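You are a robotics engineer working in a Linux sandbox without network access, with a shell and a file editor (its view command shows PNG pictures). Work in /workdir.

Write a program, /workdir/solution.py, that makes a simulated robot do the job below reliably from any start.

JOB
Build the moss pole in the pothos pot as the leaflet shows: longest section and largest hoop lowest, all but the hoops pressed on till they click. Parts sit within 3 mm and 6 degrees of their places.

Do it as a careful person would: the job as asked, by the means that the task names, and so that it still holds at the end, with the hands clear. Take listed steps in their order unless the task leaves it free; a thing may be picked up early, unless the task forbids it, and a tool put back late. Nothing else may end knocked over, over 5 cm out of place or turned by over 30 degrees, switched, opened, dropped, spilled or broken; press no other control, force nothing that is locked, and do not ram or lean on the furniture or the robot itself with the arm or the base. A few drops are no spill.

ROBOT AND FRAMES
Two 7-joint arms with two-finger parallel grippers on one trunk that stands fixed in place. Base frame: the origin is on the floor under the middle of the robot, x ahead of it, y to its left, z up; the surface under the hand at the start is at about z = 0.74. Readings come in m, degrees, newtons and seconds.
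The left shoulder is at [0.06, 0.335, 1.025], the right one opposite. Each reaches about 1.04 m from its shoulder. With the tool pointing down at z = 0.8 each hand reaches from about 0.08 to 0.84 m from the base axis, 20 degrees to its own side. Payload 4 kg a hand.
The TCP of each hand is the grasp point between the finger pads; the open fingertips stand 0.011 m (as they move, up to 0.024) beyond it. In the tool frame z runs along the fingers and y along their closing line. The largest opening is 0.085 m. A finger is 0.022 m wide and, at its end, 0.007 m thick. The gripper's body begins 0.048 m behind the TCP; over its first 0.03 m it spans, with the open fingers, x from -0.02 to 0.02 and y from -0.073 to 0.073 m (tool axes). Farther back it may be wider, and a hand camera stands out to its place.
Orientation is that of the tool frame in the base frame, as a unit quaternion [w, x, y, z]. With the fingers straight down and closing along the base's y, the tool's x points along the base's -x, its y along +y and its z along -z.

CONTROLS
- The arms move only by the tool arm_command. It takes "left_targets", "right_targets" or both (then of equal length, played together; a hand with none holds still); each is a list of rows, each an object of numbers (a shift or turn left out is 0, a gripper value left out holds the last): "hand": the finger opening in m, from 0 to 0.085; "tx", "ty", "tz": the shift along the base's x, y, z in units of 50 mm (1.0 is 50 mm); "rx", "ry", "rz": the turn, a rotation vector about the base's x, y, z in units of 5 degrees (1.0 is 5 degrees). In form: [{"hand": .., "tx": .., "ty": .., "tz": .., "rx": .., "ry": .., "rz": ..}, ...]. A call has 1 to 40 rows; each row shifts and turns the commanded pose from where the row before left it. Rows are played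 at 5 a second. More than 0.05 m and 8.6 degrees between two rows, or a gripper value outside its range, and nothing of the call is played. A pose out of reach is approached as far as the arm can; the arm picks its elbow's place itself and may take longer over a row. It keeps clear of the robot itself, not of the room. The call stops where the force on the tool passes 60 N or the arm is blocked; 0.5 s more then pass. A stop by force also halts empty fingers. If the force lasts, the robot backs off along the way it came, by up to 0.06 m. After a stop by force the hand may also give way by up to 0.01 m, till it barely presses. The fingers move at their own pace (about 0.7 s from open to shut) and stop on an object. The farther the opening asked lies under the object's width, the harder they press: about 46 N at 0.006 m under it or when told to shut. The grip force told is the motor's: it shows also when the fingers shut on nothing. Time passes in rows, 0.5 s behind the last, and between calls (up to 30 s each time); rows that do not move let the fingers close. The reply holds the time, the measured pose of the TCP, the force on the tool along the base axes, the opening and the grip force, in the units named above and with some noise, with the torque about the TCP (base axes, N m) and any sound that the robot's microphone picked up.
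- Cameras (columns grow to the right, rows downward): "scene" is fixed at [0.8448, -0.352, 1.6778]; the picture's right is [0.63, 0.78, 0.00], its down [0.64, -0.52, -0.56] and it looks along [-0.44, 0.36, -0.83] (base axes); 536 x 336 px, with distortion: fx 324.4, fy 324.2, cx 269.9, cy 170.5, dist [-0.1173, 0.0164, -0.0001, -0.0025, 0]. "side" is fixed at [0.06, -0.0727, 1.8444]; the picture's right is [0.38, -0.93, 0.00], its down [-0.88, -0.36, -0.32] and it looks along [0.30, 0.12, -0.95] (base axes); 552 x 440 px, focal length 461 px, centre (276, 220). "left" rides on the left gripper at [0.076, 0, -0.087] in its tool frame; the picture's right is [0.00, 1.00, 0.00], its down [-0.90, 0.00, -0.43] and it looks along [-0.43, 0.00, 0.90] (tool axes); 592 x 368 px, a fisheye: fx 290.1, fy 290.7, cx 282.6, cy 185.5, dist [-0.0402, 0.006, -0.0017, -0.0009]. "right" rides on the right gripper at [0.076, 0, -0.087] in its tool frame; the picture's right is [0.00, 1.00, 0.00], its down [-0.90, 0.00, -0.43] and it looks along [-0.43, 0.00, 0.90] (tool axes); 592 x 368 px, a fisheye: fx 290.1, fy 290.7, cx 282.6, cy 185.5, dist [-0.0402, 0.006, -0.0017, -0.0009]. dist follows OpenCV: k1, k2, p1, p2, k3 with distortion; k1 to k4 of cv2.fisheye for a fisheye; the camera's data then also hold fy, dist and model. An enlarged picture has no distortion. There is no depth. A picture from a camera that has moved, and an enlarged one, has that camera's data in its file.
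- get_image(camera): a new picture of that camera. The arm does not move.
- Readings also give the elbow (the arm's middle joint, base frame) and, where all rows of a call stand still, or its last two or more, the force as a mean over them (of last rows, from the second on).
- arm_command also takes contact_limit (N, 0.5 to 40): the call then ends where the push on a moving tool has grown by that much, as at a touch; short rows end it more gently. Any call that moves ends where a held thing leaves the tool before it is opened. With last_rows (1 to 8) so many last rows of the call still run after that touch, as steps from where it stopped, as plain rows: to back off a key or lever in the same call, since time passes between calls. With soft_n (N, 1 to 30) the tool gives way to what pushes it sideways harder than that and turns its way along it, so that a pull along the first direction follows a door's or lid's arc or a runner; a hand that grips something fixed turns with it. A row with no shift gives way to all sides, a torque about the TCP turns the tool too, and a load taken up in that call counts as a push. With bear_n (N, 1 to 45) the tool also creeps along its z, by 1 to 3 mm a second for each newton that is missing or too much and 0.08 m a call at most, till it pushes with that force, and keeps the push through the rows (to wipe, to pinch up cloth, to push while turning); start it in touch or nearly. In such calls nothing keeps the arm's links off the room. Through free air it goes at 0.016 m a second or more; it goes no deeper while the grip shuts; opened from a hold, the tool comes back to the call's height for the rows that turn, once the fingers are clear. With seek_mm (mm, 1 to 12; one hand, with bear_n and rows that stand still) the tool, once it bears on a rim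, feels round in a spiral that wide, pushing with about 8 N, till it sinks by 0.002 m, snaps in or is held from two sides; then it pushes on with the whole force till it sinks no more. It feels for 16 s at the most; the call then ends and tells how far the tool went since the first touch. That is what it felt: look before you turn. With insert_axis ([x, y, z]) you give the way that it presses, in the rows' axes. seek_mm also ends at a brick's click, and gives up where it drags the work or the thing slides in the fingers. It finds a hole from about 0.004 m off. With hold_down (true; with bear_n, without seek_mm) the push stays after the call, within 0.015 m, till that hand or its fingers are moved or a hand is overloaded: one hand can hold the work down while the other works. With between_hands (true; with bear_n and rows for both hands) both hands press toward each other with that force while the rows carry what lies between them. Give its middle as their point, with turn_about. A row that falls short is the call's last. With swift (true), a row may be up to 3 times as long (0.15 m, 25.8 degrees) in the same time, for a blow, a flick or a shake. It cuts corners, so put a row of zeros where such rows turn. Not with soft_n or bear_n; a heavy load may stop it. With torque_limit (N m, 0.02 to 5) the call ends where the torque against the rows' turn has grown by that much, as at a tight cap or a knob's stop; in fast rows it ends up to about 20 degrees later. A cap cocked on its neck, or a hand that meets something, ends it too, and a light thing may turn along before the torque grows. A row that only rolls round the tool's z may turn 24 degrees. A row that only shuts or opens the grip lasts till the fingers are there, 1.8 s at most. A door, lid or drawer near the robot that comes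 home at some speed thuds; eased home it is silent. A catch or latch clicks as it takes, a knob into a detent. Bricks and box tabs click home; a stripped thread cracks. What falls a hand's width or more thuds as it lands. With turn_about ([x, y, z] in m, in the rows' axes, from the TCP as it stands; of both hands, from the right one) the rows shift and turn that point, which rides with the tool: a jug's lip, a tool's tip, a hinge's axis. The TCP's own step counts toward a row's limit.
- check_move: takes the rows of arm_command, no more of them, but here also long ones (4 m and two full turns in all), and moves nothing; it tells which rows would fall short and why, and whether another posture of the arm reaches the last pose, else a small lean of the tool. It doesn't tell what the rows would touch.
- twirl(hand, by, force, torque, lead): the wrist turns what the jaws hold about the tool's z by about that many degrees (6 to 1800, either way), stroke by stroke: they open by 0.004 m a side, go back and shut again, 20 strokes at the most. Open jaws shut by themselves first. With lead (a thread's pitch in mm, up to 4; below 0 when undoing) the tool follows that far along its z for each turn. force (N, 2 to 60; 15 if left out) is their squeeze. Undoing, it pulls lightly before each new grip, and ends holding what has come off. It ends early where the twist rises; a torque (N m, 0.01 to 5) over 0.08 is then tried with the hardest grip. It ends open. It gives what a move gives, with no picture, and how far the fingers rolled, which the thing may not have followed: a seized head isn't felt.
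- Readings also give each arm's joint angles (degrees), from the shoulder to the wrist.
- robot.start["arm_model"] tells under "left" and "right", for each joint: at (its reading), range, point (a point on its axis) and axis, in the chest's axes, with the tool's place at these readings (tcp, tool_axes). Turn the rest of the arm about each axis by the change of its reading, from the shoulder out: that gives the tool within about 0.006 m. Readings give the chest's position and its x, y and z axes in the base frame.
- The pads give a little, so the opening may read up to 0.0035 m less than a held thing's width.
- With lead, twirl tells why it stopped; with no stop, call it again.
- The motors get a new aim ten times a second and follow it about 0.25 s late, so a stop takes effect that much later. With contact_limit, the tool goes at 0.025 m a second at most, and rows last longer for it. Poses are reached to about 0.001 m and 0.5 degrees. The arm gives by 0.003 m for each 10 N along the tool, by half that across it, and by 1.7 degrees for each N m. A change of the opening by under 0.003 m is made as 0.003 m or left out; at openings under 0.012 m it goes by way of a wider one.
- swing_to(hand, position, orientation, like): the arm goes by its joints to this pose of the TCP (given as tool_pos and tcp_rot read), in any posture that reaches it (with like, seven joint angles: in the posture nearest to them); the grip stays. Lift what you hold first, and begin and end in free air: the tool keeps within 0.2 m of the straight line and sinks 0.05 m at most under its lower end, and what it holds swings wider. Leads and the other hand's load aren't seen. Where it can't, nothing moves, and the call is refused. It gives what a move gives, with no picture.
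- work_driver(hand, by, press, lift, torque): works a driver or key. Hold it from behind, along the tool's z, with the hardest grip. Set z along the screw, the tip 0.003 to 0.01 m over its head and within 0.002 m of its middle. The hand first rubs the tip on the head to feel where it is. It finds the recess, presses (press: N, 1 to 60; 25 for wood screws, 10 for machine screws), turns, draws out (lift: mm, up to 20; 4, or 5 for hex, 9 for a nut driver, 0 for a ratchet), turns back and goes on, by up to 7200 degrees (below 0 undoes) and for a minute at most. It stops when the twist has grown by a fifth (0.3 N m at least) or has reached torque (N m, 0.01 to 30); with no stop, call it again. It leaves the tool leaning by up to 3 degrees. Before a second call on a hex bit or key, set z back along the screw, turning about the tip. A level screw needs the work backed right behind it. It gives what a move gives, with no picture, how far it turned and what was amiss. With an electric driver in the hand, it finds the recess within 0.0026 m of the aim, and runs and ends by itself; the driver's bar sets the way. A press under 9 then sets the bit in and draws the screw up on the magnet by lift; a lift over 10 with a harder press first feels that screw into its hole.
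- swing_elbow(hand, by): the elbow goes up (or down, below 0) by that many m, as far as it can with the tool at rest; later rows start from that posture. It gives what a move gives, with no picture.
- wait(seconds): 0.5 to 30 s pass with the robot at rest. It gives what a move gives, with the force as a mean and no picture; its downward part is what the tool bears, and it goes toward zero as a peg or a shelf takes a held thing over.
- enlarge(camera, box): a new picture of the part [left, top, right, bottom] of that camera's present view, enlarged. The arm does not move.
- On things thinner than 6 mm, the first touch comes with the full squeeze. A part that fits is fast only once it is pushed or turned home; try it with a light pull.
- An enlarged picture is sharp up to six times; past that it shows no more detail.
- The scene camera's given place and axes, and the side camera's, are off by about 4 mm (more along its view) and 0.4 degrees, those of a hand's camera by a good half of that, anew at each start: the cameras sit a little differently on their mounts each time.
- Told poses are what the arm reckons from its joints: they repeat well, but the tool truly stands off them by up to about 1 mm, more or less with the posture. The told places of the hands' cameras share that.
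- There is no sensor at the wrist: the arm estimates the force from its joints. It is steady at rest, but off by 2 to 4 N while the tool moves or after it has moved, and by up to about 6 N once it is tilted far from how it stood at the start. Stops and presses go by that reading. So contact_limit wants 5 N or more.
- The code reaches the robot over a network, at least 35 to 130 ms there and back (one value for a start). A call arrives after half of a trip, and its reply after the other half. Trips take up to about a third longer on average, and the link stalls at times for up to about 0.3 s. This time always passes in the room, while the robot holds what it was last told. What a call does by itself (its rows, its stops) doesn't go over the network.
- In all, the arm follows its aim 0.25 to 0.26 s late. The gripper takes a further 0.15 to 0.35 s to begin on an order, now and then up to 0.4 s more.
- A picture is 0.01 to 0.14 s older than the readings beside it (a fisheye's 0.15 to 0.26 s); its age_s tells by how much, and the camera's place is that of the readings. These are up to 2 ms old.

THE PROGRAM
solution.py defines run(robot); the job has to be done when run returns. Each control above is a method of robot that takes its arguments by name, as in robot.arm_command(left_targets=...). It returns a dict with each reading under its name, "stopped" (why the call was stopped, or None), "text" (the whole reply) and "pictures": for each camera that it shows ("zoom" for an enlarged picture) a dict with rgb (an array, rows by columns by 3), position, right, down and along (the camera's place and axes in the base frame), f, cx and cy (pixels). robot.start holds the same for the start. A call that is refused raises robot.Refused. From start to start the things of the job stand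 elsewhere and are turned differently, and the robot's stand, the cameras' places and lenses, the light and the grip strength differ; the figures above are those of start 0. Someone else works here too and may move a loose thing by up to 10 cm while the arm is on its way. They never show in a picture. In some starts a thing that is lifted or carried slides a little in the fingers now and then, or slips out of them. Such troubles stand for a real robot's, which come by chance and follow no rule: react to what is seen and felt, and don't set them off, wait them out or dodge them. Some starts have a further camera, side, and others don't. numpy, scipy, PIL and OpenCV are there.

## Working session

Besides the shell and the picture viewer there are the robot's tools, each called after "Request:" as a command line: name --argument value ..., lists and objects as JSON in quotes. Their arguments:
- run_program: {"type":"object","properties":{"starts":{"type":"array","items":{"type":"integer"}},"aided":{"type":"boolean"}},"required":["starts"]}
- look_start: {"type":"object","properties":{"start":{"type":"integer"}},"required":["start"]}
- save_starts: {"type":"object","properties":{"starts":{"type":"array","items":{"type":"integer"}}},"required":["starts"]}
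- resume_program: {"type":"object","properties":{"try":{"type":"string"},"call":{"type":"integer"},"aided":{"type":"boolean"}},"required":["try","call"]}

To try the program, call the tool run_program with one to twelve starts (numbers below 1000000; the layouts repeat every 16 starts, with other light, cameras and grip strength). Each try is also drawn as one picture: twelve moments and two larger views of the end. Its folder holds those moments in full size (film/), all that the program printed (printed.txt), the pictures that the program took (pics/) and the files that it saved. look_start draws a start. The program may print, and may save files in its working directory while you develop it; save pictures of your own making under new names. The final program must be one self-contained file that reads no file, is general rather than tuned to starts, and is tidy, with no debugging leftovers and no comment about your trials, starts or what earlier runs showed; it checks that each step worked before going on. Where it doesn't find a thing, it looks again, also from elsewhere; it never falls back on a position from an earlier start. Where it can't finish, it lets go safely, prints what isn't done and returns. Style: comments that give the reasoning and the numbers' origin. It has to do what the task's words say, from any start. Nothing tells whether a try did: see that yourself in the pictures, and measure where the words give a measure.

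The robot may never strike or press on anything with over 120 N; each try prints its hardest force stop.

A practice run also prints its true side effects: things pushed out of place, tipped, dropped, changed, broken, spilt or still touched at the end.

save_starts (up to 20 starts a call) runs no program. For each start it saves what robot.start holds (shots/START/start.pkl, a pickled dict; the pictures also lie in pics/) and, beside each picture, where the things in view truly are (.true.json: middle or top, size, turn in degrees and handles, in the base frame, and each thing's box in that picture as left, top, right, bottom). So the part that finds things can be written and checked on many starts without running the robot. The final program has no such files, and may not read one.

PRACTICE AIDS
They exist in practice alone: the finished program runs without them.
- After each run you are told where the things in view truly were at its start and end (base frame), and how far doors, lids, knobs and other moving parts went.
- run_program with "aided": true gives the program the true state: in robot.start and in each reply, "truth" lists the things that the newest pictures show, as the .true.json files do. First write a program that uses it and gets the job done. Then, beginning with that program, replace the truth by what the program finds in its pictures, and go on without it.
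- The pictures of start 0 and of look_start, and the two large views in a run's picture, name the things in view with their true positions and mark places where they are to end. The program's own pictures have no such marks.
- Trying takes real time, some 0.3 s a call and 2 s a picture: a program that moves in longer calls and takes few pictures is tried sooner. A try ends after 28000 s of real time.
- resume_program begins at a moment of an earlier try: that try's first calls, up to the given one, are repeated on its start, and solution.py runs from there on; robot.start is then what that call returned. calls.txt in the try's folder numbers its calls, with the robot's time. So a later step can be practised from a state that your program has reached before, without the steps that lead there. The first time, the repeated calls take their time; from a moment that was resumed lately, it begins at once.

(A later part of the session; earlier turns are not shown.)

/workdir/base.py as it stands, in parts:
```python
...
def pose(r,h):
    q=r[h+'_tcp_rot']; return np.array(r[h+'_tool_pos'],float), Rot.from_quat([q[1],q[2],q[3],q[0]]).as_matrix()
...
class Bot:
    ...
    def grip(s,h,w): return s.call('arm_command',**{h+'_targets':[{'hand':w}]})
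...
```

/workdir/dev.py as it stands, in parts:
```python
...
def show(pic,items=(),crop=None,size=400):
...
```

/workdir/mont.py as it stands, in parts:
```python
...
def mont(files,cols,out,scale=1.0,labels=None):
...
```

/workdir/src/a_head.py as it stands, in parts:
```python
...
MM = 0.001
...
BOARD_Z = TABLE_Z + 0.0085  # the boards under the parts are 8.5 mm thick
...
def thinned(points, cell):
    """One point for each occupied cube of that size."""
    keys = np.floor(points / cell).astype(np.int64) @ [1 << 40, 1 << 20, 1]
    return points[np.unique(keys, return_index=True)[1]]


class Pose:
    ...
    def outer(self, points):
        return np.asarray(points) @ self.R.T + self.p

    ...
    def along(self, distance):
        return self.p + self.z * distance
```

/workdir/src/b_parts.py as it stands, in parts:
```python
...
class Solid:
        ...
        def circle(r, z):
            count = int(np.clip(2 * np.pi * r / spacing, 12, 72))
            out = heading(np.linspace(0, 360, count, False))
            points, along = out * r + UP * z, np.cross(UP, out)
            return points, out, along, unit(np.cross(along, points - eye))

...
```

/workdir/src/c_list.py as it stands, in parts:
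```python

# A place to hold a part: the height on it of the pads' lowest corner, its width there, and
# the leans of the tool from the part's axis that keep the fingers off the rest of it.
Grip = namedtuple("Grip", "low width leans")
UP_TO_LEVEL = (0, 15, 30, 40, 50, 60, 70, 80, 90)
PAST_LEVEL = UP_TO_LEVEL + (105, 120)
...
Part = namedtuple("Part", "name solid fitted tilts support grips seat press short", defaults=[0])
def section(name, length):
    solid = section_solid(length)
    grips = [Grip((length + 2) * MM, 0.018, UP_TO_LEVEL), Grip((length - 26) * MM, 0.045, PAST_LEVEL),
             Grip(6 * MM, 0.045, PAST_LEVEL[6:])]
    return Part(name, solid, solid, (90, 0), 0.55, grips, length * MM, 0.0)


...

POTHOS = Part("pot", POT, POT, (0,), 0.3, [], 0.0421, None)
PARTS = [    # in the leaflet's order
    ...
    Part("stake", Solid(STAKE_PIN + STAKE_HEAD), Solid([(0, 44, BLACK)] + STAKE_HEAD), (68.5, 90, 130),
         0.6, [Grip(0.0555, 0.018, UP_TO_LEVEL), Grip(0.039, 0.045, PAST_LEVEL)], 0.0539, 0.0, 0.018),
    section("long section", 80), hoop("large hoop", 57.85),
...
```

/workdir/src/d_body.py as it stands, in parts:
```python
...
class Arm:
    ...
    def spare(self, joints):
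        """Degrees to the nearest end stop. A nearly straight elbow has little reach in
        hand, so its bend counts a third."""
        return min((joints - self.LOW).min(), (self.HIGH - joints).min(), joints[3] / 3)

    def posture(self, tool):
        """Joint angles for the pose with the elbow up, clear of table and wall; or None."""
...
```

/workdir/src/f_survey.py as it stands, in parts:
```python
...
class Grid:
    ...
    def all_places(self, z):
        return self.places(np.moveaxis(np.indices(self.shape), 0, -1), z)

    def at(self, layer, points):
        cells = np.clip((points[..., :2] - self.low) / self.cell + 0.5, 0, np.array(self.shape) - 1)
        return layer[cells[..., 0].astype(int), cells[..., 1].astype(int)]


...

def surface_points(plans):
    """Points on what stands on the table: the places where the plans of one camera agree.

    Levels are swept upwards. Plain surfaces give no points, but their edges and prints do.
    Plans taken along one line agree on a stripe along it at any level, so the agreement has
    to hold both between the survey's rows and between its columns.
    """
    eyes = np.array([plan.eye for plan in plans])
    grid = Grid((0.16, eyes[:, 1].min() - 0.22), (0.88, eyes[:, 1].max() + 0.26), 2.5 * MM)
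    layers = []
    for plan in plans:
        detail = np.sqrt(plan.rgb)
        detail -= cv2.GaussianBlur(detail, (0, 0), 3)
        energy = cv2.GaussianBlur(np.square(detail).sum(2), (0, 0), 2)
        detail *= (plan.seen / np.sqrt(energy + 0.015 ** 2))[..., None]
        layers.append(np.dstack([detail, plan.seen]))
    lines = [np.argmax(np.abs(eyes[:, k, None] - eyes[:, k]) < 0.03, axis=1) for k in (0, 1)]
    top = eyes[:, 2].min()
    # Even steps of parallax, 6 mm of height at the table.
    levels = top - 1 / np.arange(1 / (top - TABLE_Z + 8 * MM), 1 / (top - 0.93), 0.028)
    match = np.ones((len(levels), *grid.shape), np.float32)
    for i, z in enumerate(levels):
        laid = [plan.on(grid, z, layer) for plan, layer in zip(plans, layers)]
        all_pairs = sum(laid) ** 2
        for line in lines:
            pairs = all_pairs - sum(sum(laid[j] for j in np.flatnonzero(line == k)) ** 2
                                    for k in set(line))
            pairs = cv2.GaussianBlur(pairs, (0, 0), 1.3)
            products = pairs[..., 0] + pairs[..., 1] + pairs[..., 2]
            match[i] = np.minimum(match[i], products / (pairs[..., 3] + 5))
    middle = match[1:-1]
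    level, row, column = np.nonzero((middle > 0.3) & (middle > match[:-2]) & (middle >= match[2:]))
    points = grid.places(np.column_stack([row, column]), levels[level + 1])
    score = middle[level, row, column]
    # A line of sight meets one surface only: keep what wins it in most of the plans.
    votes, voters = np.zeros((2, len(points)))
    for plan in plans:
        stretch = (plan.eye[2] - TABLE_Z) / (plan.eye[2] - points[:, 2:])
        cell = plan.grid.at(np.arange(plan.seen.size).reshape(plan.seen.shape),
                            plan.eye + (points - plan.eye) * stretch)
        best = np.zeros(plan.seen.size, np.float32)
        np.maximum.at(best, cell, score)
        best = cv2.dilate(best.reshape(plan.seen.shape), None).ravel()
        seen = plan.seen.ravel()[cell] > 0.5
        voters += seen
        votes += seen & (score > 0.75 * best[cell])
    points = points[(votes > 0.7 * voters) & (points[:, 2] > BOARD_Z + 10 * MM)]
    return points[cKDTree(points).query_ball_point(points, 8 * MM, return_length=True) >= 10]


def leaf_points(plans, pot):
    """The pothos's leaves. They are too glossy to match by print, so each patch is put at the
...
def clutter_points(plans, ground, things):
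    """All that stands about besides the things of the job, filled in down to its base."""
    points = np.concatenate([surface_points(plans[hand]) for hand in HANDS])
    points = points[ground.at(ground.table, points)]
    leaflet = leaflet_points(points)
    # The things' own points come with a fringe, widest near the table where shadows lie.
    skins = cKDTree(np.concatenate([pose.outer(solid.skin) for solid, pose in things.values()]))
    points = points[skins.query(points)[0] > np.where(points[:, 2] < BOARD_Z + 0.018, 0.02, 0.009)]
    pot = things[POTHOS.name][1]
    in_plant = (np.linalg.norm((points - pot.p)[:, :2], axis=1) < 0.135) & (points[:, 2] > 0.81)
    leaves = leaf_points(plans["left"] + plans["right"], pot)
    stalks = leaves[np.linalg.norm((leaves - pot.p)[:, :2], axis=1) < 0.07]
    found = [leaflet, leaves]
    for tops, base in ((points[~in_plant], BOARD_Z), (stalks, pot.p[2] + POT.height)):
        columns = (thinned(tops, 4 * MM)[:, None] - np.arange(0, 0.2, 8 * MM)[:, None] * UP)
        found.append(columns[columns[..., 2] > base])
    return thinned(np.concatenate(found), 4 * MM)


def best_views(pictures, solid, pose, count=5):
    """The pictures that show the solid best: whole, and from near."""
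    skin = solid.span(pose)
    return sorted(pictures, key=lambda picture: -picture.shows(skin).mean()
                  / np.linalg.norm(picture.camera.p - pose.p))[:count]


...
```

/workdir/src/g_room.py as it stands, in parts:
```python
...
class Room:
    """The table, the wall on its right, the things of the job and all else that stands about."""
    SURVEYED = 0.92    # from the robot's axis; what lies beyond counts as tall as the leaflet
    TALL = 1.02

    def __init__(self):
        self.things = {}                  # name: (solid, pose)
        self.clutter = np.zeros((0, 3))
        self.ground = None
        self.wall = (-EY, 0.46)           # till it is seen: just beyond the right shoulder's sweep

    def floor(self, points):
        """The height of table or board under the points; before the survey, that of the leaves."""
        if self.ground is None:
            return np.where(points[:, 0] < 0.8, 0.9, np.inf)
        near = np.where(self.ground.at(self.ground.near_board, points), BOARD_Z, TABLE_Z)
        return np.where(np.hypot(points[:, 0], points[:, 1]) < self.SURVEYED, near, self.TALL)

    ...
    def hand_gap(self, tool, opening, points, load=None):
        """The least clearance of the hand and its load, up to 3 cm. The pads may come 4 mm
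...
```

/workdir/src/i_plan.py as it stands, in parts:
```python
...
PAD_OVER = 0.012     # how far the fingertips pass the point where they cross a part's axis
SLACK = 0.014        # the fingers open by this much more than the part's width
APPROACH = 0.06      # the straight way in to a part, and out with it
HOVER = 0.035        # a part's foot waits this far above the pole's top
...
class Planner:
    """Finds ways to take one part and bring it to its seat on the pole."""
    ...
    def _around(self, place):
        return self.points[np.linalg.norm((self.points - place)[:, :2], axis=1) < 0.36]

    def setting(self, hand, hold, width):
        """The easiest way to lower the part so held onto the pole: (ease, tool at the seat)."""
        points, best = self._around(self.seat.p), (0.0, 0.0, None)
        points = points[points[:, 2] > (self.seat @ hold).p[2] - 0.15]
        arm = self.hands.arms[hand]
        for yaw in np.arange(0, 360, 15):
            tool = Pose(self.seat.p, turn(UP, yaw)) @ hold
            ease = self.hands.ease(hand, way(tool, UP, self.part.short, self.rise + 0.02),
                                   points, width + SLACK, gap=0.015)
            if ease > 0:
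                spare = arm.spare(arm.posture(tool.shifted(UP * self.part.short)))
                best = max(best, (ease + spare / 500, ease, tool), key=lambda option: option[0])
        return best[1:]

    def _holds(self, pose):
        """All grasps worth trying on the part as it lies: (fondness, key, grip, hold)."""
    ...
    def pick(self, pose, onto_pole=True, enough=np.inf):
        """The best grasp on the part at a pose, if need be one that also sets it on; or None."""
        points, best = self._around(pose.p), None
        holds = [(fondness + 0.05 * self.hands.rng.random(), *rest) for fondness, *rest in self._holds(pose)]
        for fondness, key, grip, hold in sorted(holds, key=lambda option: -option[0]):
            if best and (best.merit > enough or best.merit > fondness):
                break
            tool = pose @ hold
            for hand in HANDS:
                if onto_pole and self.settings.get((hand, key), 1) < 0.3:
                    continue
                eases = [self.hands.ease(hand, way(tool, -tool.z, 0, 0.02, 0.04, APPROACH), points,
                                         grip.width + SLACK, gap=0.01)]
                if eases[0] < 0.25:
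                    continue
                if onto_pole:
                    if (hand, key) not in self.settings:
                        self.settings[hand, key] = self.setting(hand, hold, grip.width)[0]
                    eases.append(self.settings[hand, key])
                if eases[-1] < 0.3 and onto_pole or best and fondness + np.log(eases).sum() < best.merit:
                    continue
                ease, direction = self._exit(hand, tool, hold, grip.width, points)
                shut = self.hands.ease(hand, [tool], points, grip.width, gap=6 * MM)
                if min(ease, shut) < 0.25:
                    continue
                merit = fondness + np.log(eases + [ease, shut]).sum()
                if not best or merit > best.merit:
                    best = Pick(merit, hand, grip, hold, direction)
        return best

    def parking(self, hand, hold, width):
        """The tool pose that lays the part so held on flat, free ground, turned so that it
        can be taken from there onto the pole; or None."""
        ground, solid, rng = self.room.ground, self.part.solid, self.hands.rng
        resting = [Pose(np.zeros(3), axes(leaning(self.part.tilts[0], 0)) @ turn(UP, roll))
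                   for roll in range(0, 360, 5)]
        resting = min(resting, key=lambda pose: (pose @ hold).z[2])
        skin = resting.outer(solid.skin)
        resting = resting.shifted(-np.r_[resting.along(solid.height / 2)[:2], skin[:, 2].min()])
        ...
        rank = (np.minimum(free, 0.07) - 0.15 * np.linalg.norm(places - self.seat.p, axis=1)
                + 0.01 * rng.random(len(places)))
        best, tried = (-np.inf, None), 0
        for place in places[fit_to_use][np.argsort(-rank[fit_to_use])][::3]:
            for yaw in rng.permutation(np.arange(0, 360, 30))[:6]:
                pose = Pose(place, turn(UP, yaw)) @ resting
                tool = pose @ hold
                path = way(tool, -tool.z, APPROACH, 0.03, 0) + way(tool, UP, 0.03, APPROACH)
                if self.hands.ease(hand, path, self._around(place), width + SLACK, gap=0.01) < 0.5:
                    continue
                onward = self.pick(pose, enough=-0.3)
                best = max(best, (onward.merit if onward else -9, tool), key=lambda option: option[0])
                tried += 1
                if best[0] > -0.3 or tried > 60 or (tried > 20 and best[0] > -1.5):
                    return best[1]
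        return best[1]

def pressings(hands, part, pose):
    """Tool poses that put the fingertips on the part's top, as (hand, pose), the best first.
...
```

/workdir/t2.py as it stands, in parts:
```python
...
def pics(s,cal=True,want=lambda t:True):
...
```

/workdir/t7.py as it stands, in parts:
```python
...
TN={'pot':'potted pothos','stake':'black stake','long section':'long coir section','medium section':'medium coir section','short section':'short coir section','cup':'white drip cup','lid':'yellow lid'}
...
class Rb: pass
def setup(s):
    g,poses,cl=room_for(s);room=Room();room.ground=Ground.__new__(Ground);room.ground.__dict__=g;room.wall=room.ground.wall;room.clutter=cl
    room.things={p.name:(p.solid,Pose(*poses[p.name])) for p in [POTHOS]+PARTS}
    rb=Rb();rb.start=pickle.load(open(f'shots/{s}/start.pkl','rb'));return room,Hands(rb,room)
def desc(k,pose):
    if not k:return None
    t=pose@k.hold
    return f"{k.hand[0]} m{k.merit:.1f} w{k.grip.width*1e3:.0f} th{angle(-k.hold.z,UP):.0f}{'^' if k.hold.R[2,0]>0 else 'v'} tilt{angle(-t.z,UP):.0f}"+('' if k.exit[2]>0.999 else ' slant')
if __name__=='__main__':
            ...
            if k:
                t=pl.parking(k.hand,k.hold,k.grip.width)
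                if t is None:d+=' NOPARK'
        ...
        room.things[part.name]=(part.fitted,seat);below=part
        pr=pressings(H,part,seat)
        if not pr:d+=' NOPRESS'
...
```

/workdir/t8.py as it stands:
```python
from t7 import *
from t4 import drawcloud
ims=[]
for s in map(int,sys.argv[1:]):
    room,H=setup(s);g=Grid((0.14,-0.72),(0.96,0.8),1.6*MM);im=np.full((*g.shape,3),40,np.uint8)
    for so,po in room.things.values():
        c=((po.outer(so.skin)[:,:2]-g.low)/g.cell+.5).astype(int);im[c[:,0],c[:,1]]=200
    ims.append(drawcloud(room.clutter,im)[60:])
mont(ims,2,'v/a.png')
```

View /workdir/v/a.png

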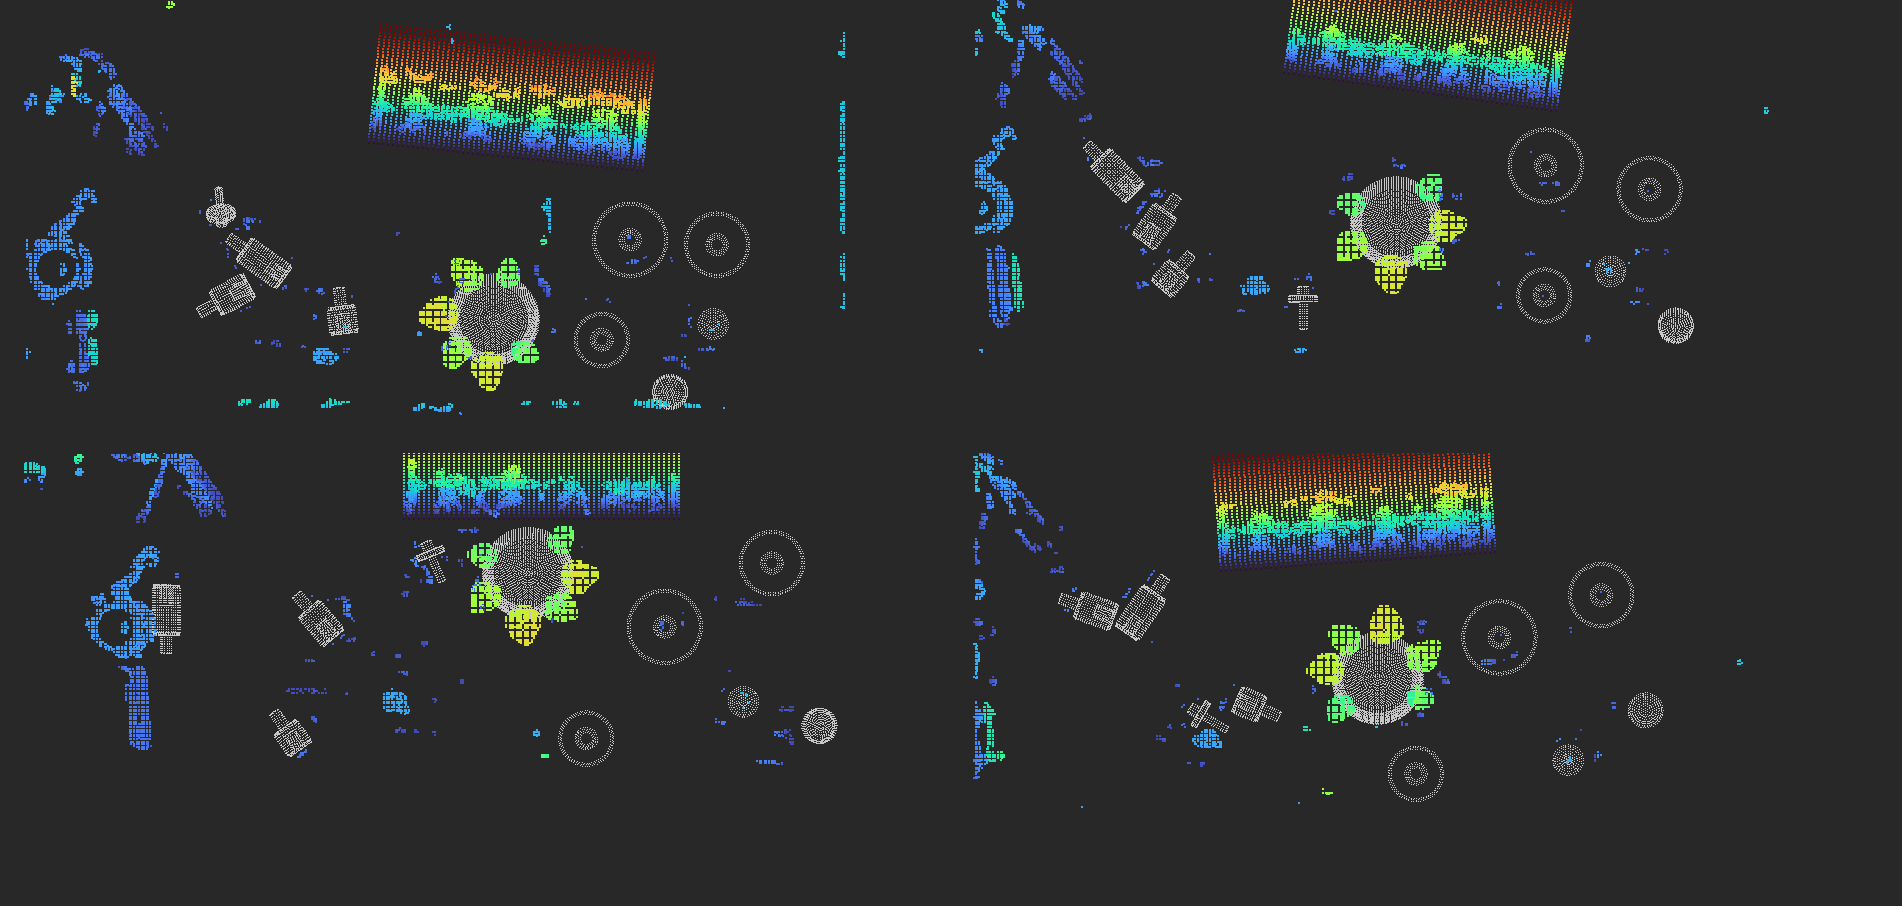

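```bash
cd /workdir; python3 - <<'E'
s=open('src/f_survey.py').read()
a=s.index("    # The things' own points come");b=s.index("    leaves = leaf_points(plans[")
s=s[:a]+'''    pot = things[POTHOS.name][1]
    skins = np.concatenate([pose.outer(solid.skin) for solid, pose in things.values()])
    points = points[(cKDTree(skins[:, :2]).query(points[:, :2])[0] > 7 * MM)
                    & ((np.linalg.norm((points - pot.p)[:, :2], axis=1) > 0.135) | (points[:, 2] < 0.81))]
    # False matches come as specks and thin stripes; a real thing is somewhere 15 mm wide.
    cells = tuple(np.round((points[:, :2] - ground.low) / ground.cell).astype(int).T)
    covered = np.zeros(ground.shape, bool)
    covered[cells] = True
    covered |= ndimage.binary_closing(covered, np.ones((3, 3)))
    real = ndimage.binary_propagation(ndimage.binary_erosion(covered, np.ones((5, 5))),
                                      mask=ndimage.binary_dilation(covered, iterations=2))
    points = points[real[cells]]
'''+s[b:]
s=s.replace("((points[~in_plant], BOARD_Z),","((points, BOARD_Z),")
open('src/f_survey.py','w').write(s)
s=open('t7.py').read()
s=s.replace("pr=pressings(H,part,seat)","pr=part.press is None or pressings(H,part,seat)")
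open('t7.py','w').write(s)
E
rm v/room*.pkl; export OMP_NUM_THREADS=1; (timeout 575 python3 t7.py 0 1 2 3 4 5 6 > /tmp/a.txt 2>&1 & timeout 575 python3 t7.py 15 8 9 10 11 12 13 > /tmp/b.txt 2>&1; wait); cat /tmp/a.txt /tmp/b.txt
```

```text
0 18s sta l m-0.1 w18 th40v tilt21 | lon l m0.2 w18 th70v tilt21 | lar r m-0.0 w36 th12v tilt12 | med l m0.3 w18 th60v tilt30 | med r m-0.0 w36 th12v tilt12 | sho l m0.2 w18 th80^ tilt10 | sma l m-0.2 w36 th0v tilt0 | cup r m0.5 w48 th15v tilt15 | lid l m0.1 w56 th12v tilt3
1 14s sta l m-0.8 w18 th60^ tilt33 slant | lon l m-1.0 w45 th90v tilt1 | lar r m-0.0 w36 th12v tilt12 | med l m0.3 w18 th60v tilt30 | med r m0.0 w36 th12v tilt12 | sho l m0.3 w18 th60v tilt30 | sma l m-0.2 w36 th12v tilt12 | cup l m0.4 w48 th15v tilt15 | lid r m-0.1 w56 th28v tilt11
2 15s sta l m-0.9 w18 th80^ tilt10 | lon l m0.2 w18 th80^ tilt10 | lar r m0.0 w36 th12v tilt12 | med l m0.4 w18 th50v tilt40 | med r m0.0 w36 th12v tilt12 | sho l m-0.2 w18 th80^ tilt10 | sma r m-0.2 w36 th12v tilt12 | cup r m0.4 w48 th30v tilt30 | lid r m0.2 w56 th12v tilt11
3 medium hoop off 0.00340829229374298
3 lid off 0.0031876542097729944
3 18s sta STAGE None | lon l m0.4 w18 th50v tilt29 | lar r m-0.2 w36 th12v tilt12 | med l m0.3 w18 th80^ tilt10 | med r m-0.2 w36 th12v tilt11 | sho l m-0.6 w18 th50v tilt42 | sma l m-0.3 w36 th12v tilt20 | cup r m0.5 w48 th15v tilt15 | lid r m0.1 w56 th12v tilt12
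4 medium hoop off 0.0038820797038387526
4 lid off 0.005228697694797593
4 13s sta STAGE l m-0.2 w18 th90^ tilt15 -> l m0.3 w18 th50v tilt19 | lon STAGE None | lar r m-0.2 w36 th12v tilt12 | med l m0.3 w18 th80v tilt10 | med r m-0.4 w36 th24v tilt24 | sho l m0.3 w18 th80^ tilt10 | sma r m-0.2 w36 th24v tilt24 | cup r m0.4 w48 th40v tilt40 | lid r m-0.2 w56 th28v tilt12
5 13s sta l m0.1 w18 th70v tilt13 | lon STAGE None | lar r m-0.2 w36 th12v tilt12 | med l m-0.0 w45 th90^ tilt0 | med r m-0.2 w36 th12v tilt12 | sho l m0.4 w18 th30v tilt60 | sma r m-0.0 w36 th12v tilt12 | cup r m0.4 w48 th30v tilt30 | lid r m0.1 w56 th20v tilt21
6 14s sta l m0.1 w18 th70v tilt20 | lon l m-0.1 w18 th90v tilt0 | lar STAGE None | med l m0.1 w45 th90v tilt0 | med r m-0.2 w36 th12v tilt12 | sho l m0.2 w18 th90^ tilt0 | sma l m-0.0 w36 th0v tilt0 | cup l m0.5 w48 th15v tilt15 | lid l m0.1 w56 th28v tilt28 slant
15 12s sta l m-1.2 w18 th80^ tilt18 | lon l m0.3 w18 th80^ tilt10 | lar r m-0.2 w36 th24v tilt24 | med l m0.5 w18 th15v tilt15 | med r m-0.3 w36 th24v tilt24 | sho l m-0.8 w45 th105^ tilt15 | sma l m-0.0 w36 th12v tilt12 | cup l m0.4 w48 th30v tilt30 | lid r m-0.5 w56 th28v tilt12
8 medium hoop off 0.00394993942267844
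8 lid off 0.0034517022654049646
8 16s sta l m-0.3 w18 th40^ tilt50 | lon l m0.3 w18 th80^ tilt10 | lar r m-0.2 w36 th12v tilt12 | med l m0.2 w18 th90v tilt0 | med r m-0.2 w36 th12v tilt12 | sho l m0.2 w18 th90v tilt0 | sma r m-0.1 w36 th12v tilt12 | cup r m0.5 w48 th15v tilt13 | lid r m0.0 w56 th12v tilt12
9 16s sta STAGE l m0.2 w18 th90^ tilt0 -> l m0.4 w18 th40v tilt29 | lon l m-1.2 w18 th60^ tilt34 | lar r m-0.0 w36 th12v tilt12 | med l m0.3 w18 th60v tilt29 | med r m-0.1 w36 th24v tilt24 | sho l m0.0 w18 th30v tilt60 | sma l m-0.1 w36 th12v tilt12 | cup l m0.5 w48 th15v tilt15 | lid l m0.1 w56 th20v tilt20
10 16s sta r m-0.4 w18 th70v tilt20 | lon l m0.3 w18 th60v tilt31 | lar r m-0.2 w36 th12v tilt12 | med l m0.4 w18 th30v tilt59 | med r m-0.2 w36 th12v tilt12 | sho l m0.4 w18 th50v tilt23 | sma r m-0.2 w36 th12v tilt16 | cup r m0.4 w48 th30v tilt30 | lid r m0.1 w56 th20v tilt20
11 15s sta r m-0.3 w18 th80v tilt28 | lon l m0.2 w18 th90v tilt1 | lar r m-0.2 w36 th12v tilt12 | med l m0.4 w18 th40v tilt50 | med r m-0.3 w36 th24v tilt24 | sho l m-1.6 w18 th90^ tilt15 | sma r m-0.1 w36 th12v tilt7 | cup r m0.5 w48 th15v tilt15 | lid r m0.1 w56 th12v tilt12
12 14s sta l m-0.8 w18 th50v tilt42 | lon l m0.3 w18 th80^ tilt11 | lar r m-0.2 w36 th0v tilt0 | med l m0.2 w18 th90v tilt0 | med r m-0.2 w36 th12v tilt12 | sho r m0.3 w18 th50v tilt40 slant | sma r m-0.0 w36 th12v tilt12 | cup r m0.5 w48 th15v tilt15 | lid r m0.1 w56 th12v tilt3
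13 18s sta STAGE r m0.2 w18 th70v tilt12 -> l m0.1 w18 th60v tilt16 | lon l m-2.4 w45 th90v tilt15 | lar r m-0.2 w36 th12v tilt12 | med l m0.3 w18 th60v tilt30 | med r m-0.2 w36 th12v tilt12 | sho l m0.3 w18 th80v tilt11 | sma l m0.0 w36 th12v tilt12 | cup l m0.5 w48 th15v tilt15 slant | lid r m-0.1 w56 th28v tilt21
```

```bash
cd /workdir; cat > t9.py <<'E'
from t7 import *
ims=[]
for s,n in [(int(a.split(':')[0]),a.split(':')[1]) for a in sys.argv[1:]]:
    room,H=setup(s);P=pics(s,want=lambda t:t==TN.get(n,n))[0];so,po=room.things[n];c=po.along(so.height/2)
    v=P[0][2];im=show(v,[(so,po)],(c,0.09),420);ims.append(im)
    im=np.full((420,420,3),40,np.uint8);k=420/0.24
    for Q,col in ((room.points(),None),):
        Q=Q[np.argsort(Q[:,2])];cols=cv2.applyColorMap(np.uint8(np.clip((Q[:,2]-0.74)/0.16,0,1)*255)[:,None],cv2.COLORMAP_TURBO)[:,0]
        for q,cc in zip(Q,cols):cv2.circle(im,(int(210-(q[1]-c[1])*k),int(210-(q[0]-c[0])*k)),2,cc.tolist(),-1)
    ims.append(im);print(s,n,po.p*1e3,po.z)
mont(ims,4,'v/a.png')
E
python3 t9.py 3:stake "4:long section" "5:long section" "6:large hoop"
```

```text
3 stake [352.9  226.81 771.1 ] [-0.87 -0.5   0.01]
4 long section [652.61 534.07 763.32] [-1.    0.01 -0.01]
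5 long section [723.55 610.78 762.74] [-0.95  0.31 -0.  ]
6 large hoop [568.9  -76.69 749.11] [0. 0. 1.]
```

View /workdir/v/a.png

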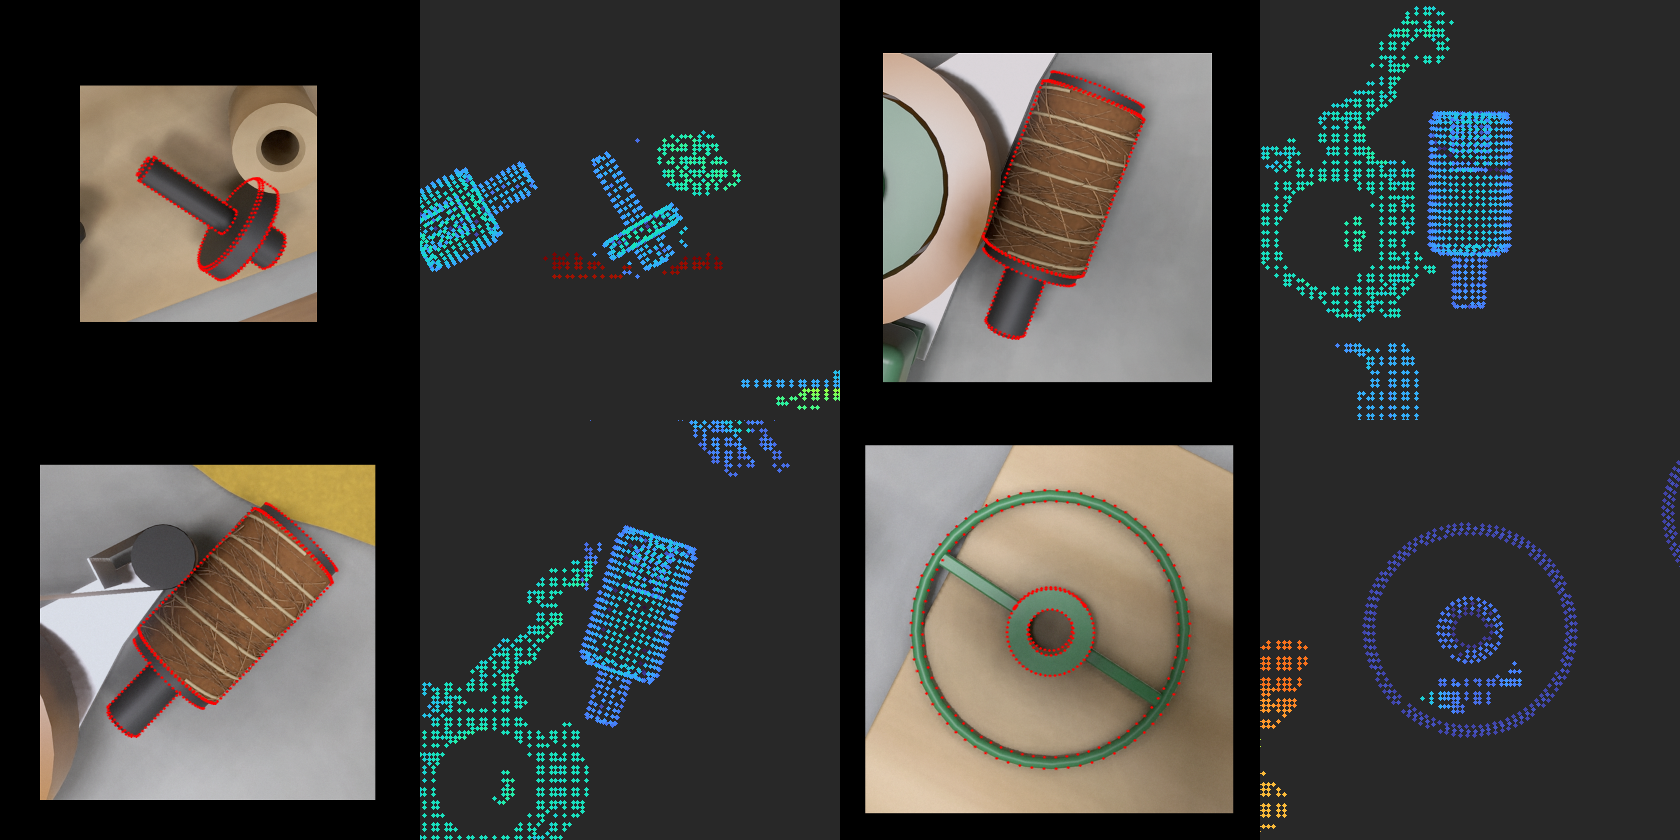

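```bash
cd /workdir; python3 - <<'E'
s=open('src/f_survey.py').read()
s=s.replace("def surface_points(plans):","def surface_points(plans, ground):")
s=s.replace('''    layers = []
    for plan in plans:
        detail = np.sqrt(plan.rgb)
''','''    table, layers = cv2.erode(np.float32(ground.table), np.ones((5, 5))), []
    for plan in plans:
        seen = plan.seen * ground.at(table, plan.grid.all_places(0.0))
        detail = np.sqrt(plan.rgb)
''')
s=s.replace('''        detail *= (plan.seen / np.sqrt(energy + 0.015 ** 2))[..., None]
        layers.append(np.dstack([detail, plan.seen]))
''','''        layers.append(np.dstack([detail * (seen / np.sqrt(energy + 0.015 ** 2))[..., None], seen]))
''')
s=s.replace('''    score = middle[level, row, column]
    # A line of sight meets one surface only: keep what wins it in most of the plans.
''','''    # A line of sight meets one surface only: keep what wins it in most of the plans. The
    # ground is favoured, since parallel edges on it also match each other at false heights.
    raised = points[:, 2] > BOARD_Z + 10 * MM
    score = middle[level, row, column] * np.where(raised, 1, 1.5)
''')
s=s.replace("points[(votes > 0.7 * voters) & (points[:, 2] > BOARD_Z + 10 * MM)]","points[raised & (votes > 0.7 * voters)]")
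s=s.replace("surface_points(plans[hand]) for","surface_points(plans[hand], ground) for")
open('src/f_survey.py','w').write(s)

s=open('src/g_room.py').read()
s=s.replace('''    SURVEYED = 0.92    # from the robot's axis; what lies beyond counts as tall as the leaflet
    TALL = 1.02
''','''    TALL = 1.02    # what lies beyond the survey counts as standing as tall as the leaflet
''')
s=s.replace('''        self.ground = None
''','''        self.ground = None
        self.surveyed = 0.92              # how far from the robot's axis the survey is trusted
''')
s=s.replace("self.SURVEYED","self.surveyed")
open('src/g_room.py','w').write(s)

s=open('src/c_list.py').read()
s=s.replace('''# A place to hold a part: the height on it of the pads' lowest corner, its width there, and
# the leans of the tool from the part's axis that keep the fingers off the rest of it.
Grip = namedtuple("Grip", "low width leans")''','''# A place to hold a part: the height on it of the pads' lowest corner, its width there, the
# leans of the tool from the part's axis that keep the fingers off the rest of it, and by how
# much the fingers open wider. The better grips are listed first.
Grip = namedtuple("Grip", "low width leans slack", defaults=[0.014])''')
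s=s.replace('''             Grip(6 * MM, 0.045, PAST_LEVEL[6:])]''','''             Grip((length + 10) * MM, 0.018, UP_TO_LEVEL, 6 * MM), Grip(6 * MM, 0.045, PAST_LEVEL[6:], 8 * MM)]''')
s=s.replace("[Grip(0.0555, 0.018, UP_TO_LEVEL), Grip(0.039, 0.045, PAST_LEVEL)]","STAKE_GRIPS")
s=s.replace('''POTHOS = Part(''','''STAKE_GRIPS = [Grip(0.0555, 0.018, UP_TO_LEVEL), Grip(0.039, 0.045, PAST_LEVEL),
               Grip(0.0555, 0.018, UP_TO_LEVEL, 6 * MM)]
POTHOS = Part(''')
open('src/c_list.py','w').write(s)

s=open('src/i_plan.py').read()
s=s.replace("SLACK = 0.014        # the fingers open by this much more than the part's width\n","")
s=s.replace("def setting(self, hand, hold, width):","def setting(self, hand, grip, hold):").replace("points, width + SLACK, gap=0.015)","points, grip.width + grip.slack, gap=0.015)")
s=s.replace("grip.width + SLACK, gap=0.01)]","grip.width + grip.slack, gap=0.01)]").replace("self.setting(hand, hold, grip.width)","self.setting(hand, grip, hold)")
s=s.replace("def parking(self, hand, hold, width):","def parking(self, hand, grip, hold):").replace("self._around(place), width + SLACK,","self._around(place), grip.width + grip.slack,")
open('src/i_plan.py','w').write(s)
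s=open('t7.py').read()
s=s.replace("pl.parking(k.hand,k.hold,k.grip.width)","pl.parking(k.hand,k.grip,k.hold)").replace("    rb=Rb()","    room.surveyed=max(0.92,*(np.hypot(*p.p[:2])+0.1 for _,p in room.things.values()))\n    rb=Rb()").replace("w{k.grip.width*1e3:.0f}","w{k.grip.width*1e3:.0f}{'n'*(k.grip.slack<0.01)}")
open('t7.py','w').write(s)
E
rm v/room*.pkl; export OMP_NUM_THREADS=1; (timeout 575 python3 t7.py 0 1 2 3 4 5 6 > /tmp/a.txt 2>&1 & timeout 575 python3 t7.py 15 8 9 10 11 12 13 > /tmp/b.txt 2>&1; wait); cat /tmp/a.txt /tmp/b.txt | grep -v off | tr '|' '\n' | grep -E '^[0-9]|None|STAGE|m-[1-9]|Error|line' | tr '\n' '|'; python3 t8.py 0 3 4 6
```

```text
0 13s sta l m-0.1 w18 th40v tilt21 |1 13s sta l m-0.8 w18 th60^ tilt33 slant | lon l m-1.0 w45 th90v tilt1 |2 11s sta l m-0.9 w18 th80^ tilt10 |3 9s sta r m-0.0 w18 th70v tilt19 |4 11s sta STAGE l m-0.2 w18 th90^ tilt15 -> l m0.3 w18 th50v tilt19 | lon STAGE None |5 8s sta l m0.1 w18 th70v tilt13 |6 11s sta l m0.1 w18 th70v tilt20 |15 12s sta l m-1.2 w18 th80^ tilt18 |8 11s sta l m-0.3 w18 th40^ tilt50 |9 13s sta STAGE l m0.2 w18 th90^ tilt0 -> l m-0.0 w18 th60^ tilt9 |10 12s sta r m-0.2 w18n th70v tilt20 |11 11s sta r m-0.3 w18 th80v tilt28 | sho l m-1.7 w18 th90^ tilt15 |12 11s sta l m-0.8 w18 th50v tilt42 |13 13s sta STAGE r m0.2 w18 th70v tilt12 -> l m-0.0 w18 th15v tilt54 slant |
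```

View /workdir/v/a.png

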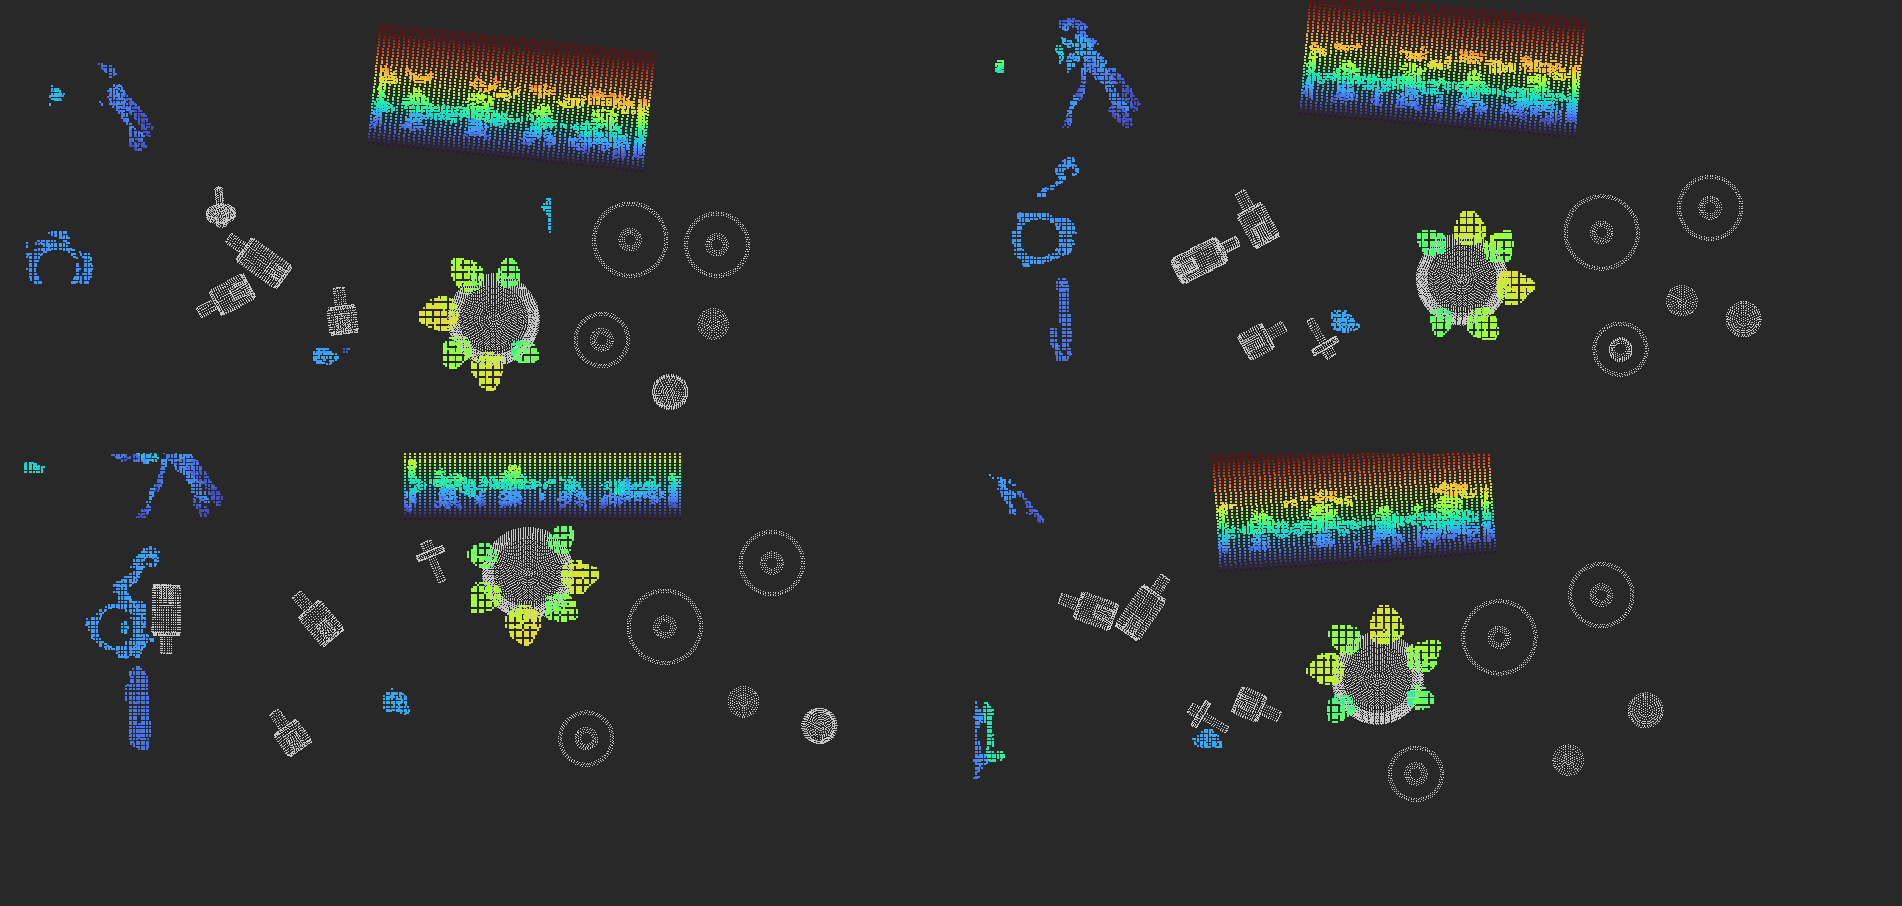

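```bash
cd /workdir; cat > t10.py <<'E'
from t7 import *
room,H=setup(4);part=PARTS[1];pose=room.things[part.name][1];pts=room.points(without=part.name)
pl=Planner(H,part,pose,1);o=[]
for f,key,grip,hold in pl._holds(pose):
    t=pose@hold;g=min(room.hand_gap(x,grip.width+grip.slack,pts) for x in way(t,-t.z,0,.02,.04));j=H.arms['left'].posture(t)
    o.append((round(g*1e3,1),key,round(t.R[2,1],2),None if j is None else round(H.arms['left'].spare(j))))
print(sorted(o,key=lambda a:-a[0])[:12])
q=room.clutter;l=q-pose.along(0.095);m=(np.abs(l[:,0])<0.03)&(np.abs(l[:,1])<0.04)&(q[:,2]>0.765);print(np.round(thinned(l[m],0.006)*1e3).astype(int).tolist())
P=pics(4,want=lambda t:t=='survey')[0];V=best_views([p for t,h,p in P],part.solid,pose,4)
mont([show(v,[(part.solid,pose)],(pose.along(0.09),0.1),400) for v in V],4,'v/a.png')
E
python3 t10.py
```

```text
[(np.float64(2.5), (3, 90, 1), np.float64(0.26), None), (np.float64(2.5), (3, 90, -1), np.float64(-0.26), 25), (np.float64(2.4), (2, 60, 1), np.float64(0.26), 19), (np.float64(2.4), (2, 60, -1), np.float64(-0.26), 19), (np.float64(2.1), (2, 40, -1), np.float64(-0.5), 5), (np.float64(2.0), (2, 50, 1), np.float64(0.5), 9), (np.float64(2.0), (2, 50, -1), np.float64(-0.5), 9), (np.float64(1.5), (2, 50, 1), np.float64(0.26), 13), (np.float64(1.5), (2, 50, -1), np.float64(-0.26), 13), (np.float64(1.1), (2, 40, -1), np.float64(-0.26), 9), (np.float64(1.0), (2, 70, 1), np.float64(-0.0), 35), (np.float64(1.0), (2, 70, -1), np.float64(0.0), 35)]
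[[-8, 38, 5], [-8, 38, 13], [-8, 38, 21], [-8, 38, 29], [-3, 33, 5], [-3, 33, 13], [-3, 33, 21], [-3, 33, 29], [-5, 38, 5], [-5, 38, 13], [-5, 38, 21], [-5, 38, 29], [5, 20, 5], [5, 20, 13], [5, 20, 21], [5, 20, 29], [2, 30, 5], [2, 30, 13], [2, 30, 21], [2, 30, 29], [2, 38, 5], [2, 38, 13], [2, 38, 21], [2, 38, 29], [7, 20, 5], [7, 20, 13], [7, 20, 21], [7, 20, 29], [7, 25, 5], [7, 25, 13], [7, 25, 21], [7, 25, 29], [7, 30, 5], [10, 35, 9], [7, 30, 13], [7, 30, 21], [7, 30, 29], [7, 38, 9], [7, 38, 17], [7, 38, 25], [12, 28, 5], [12, 28, 13], [12, 28, 21], [12, 28, 29], [12, 30, 5], [12, 35, 9], [12, 30, 13], [12, 30, 21], [12, 30, 29], [15, 38, 5], [15, 38, 13], [15, 38, 21], [15, 38, 29], [20, 38, 5], [20, 38, 13], [20, 38, 21], [20, 38, 29], [27, 35, 5], [27, 33, 9], [27, 33, 17], [27, 35, 21], [27, 33, 25], [27, 38, 5], [27, 38, 13], [27, 38, 21], [27, 38, 29]]
```

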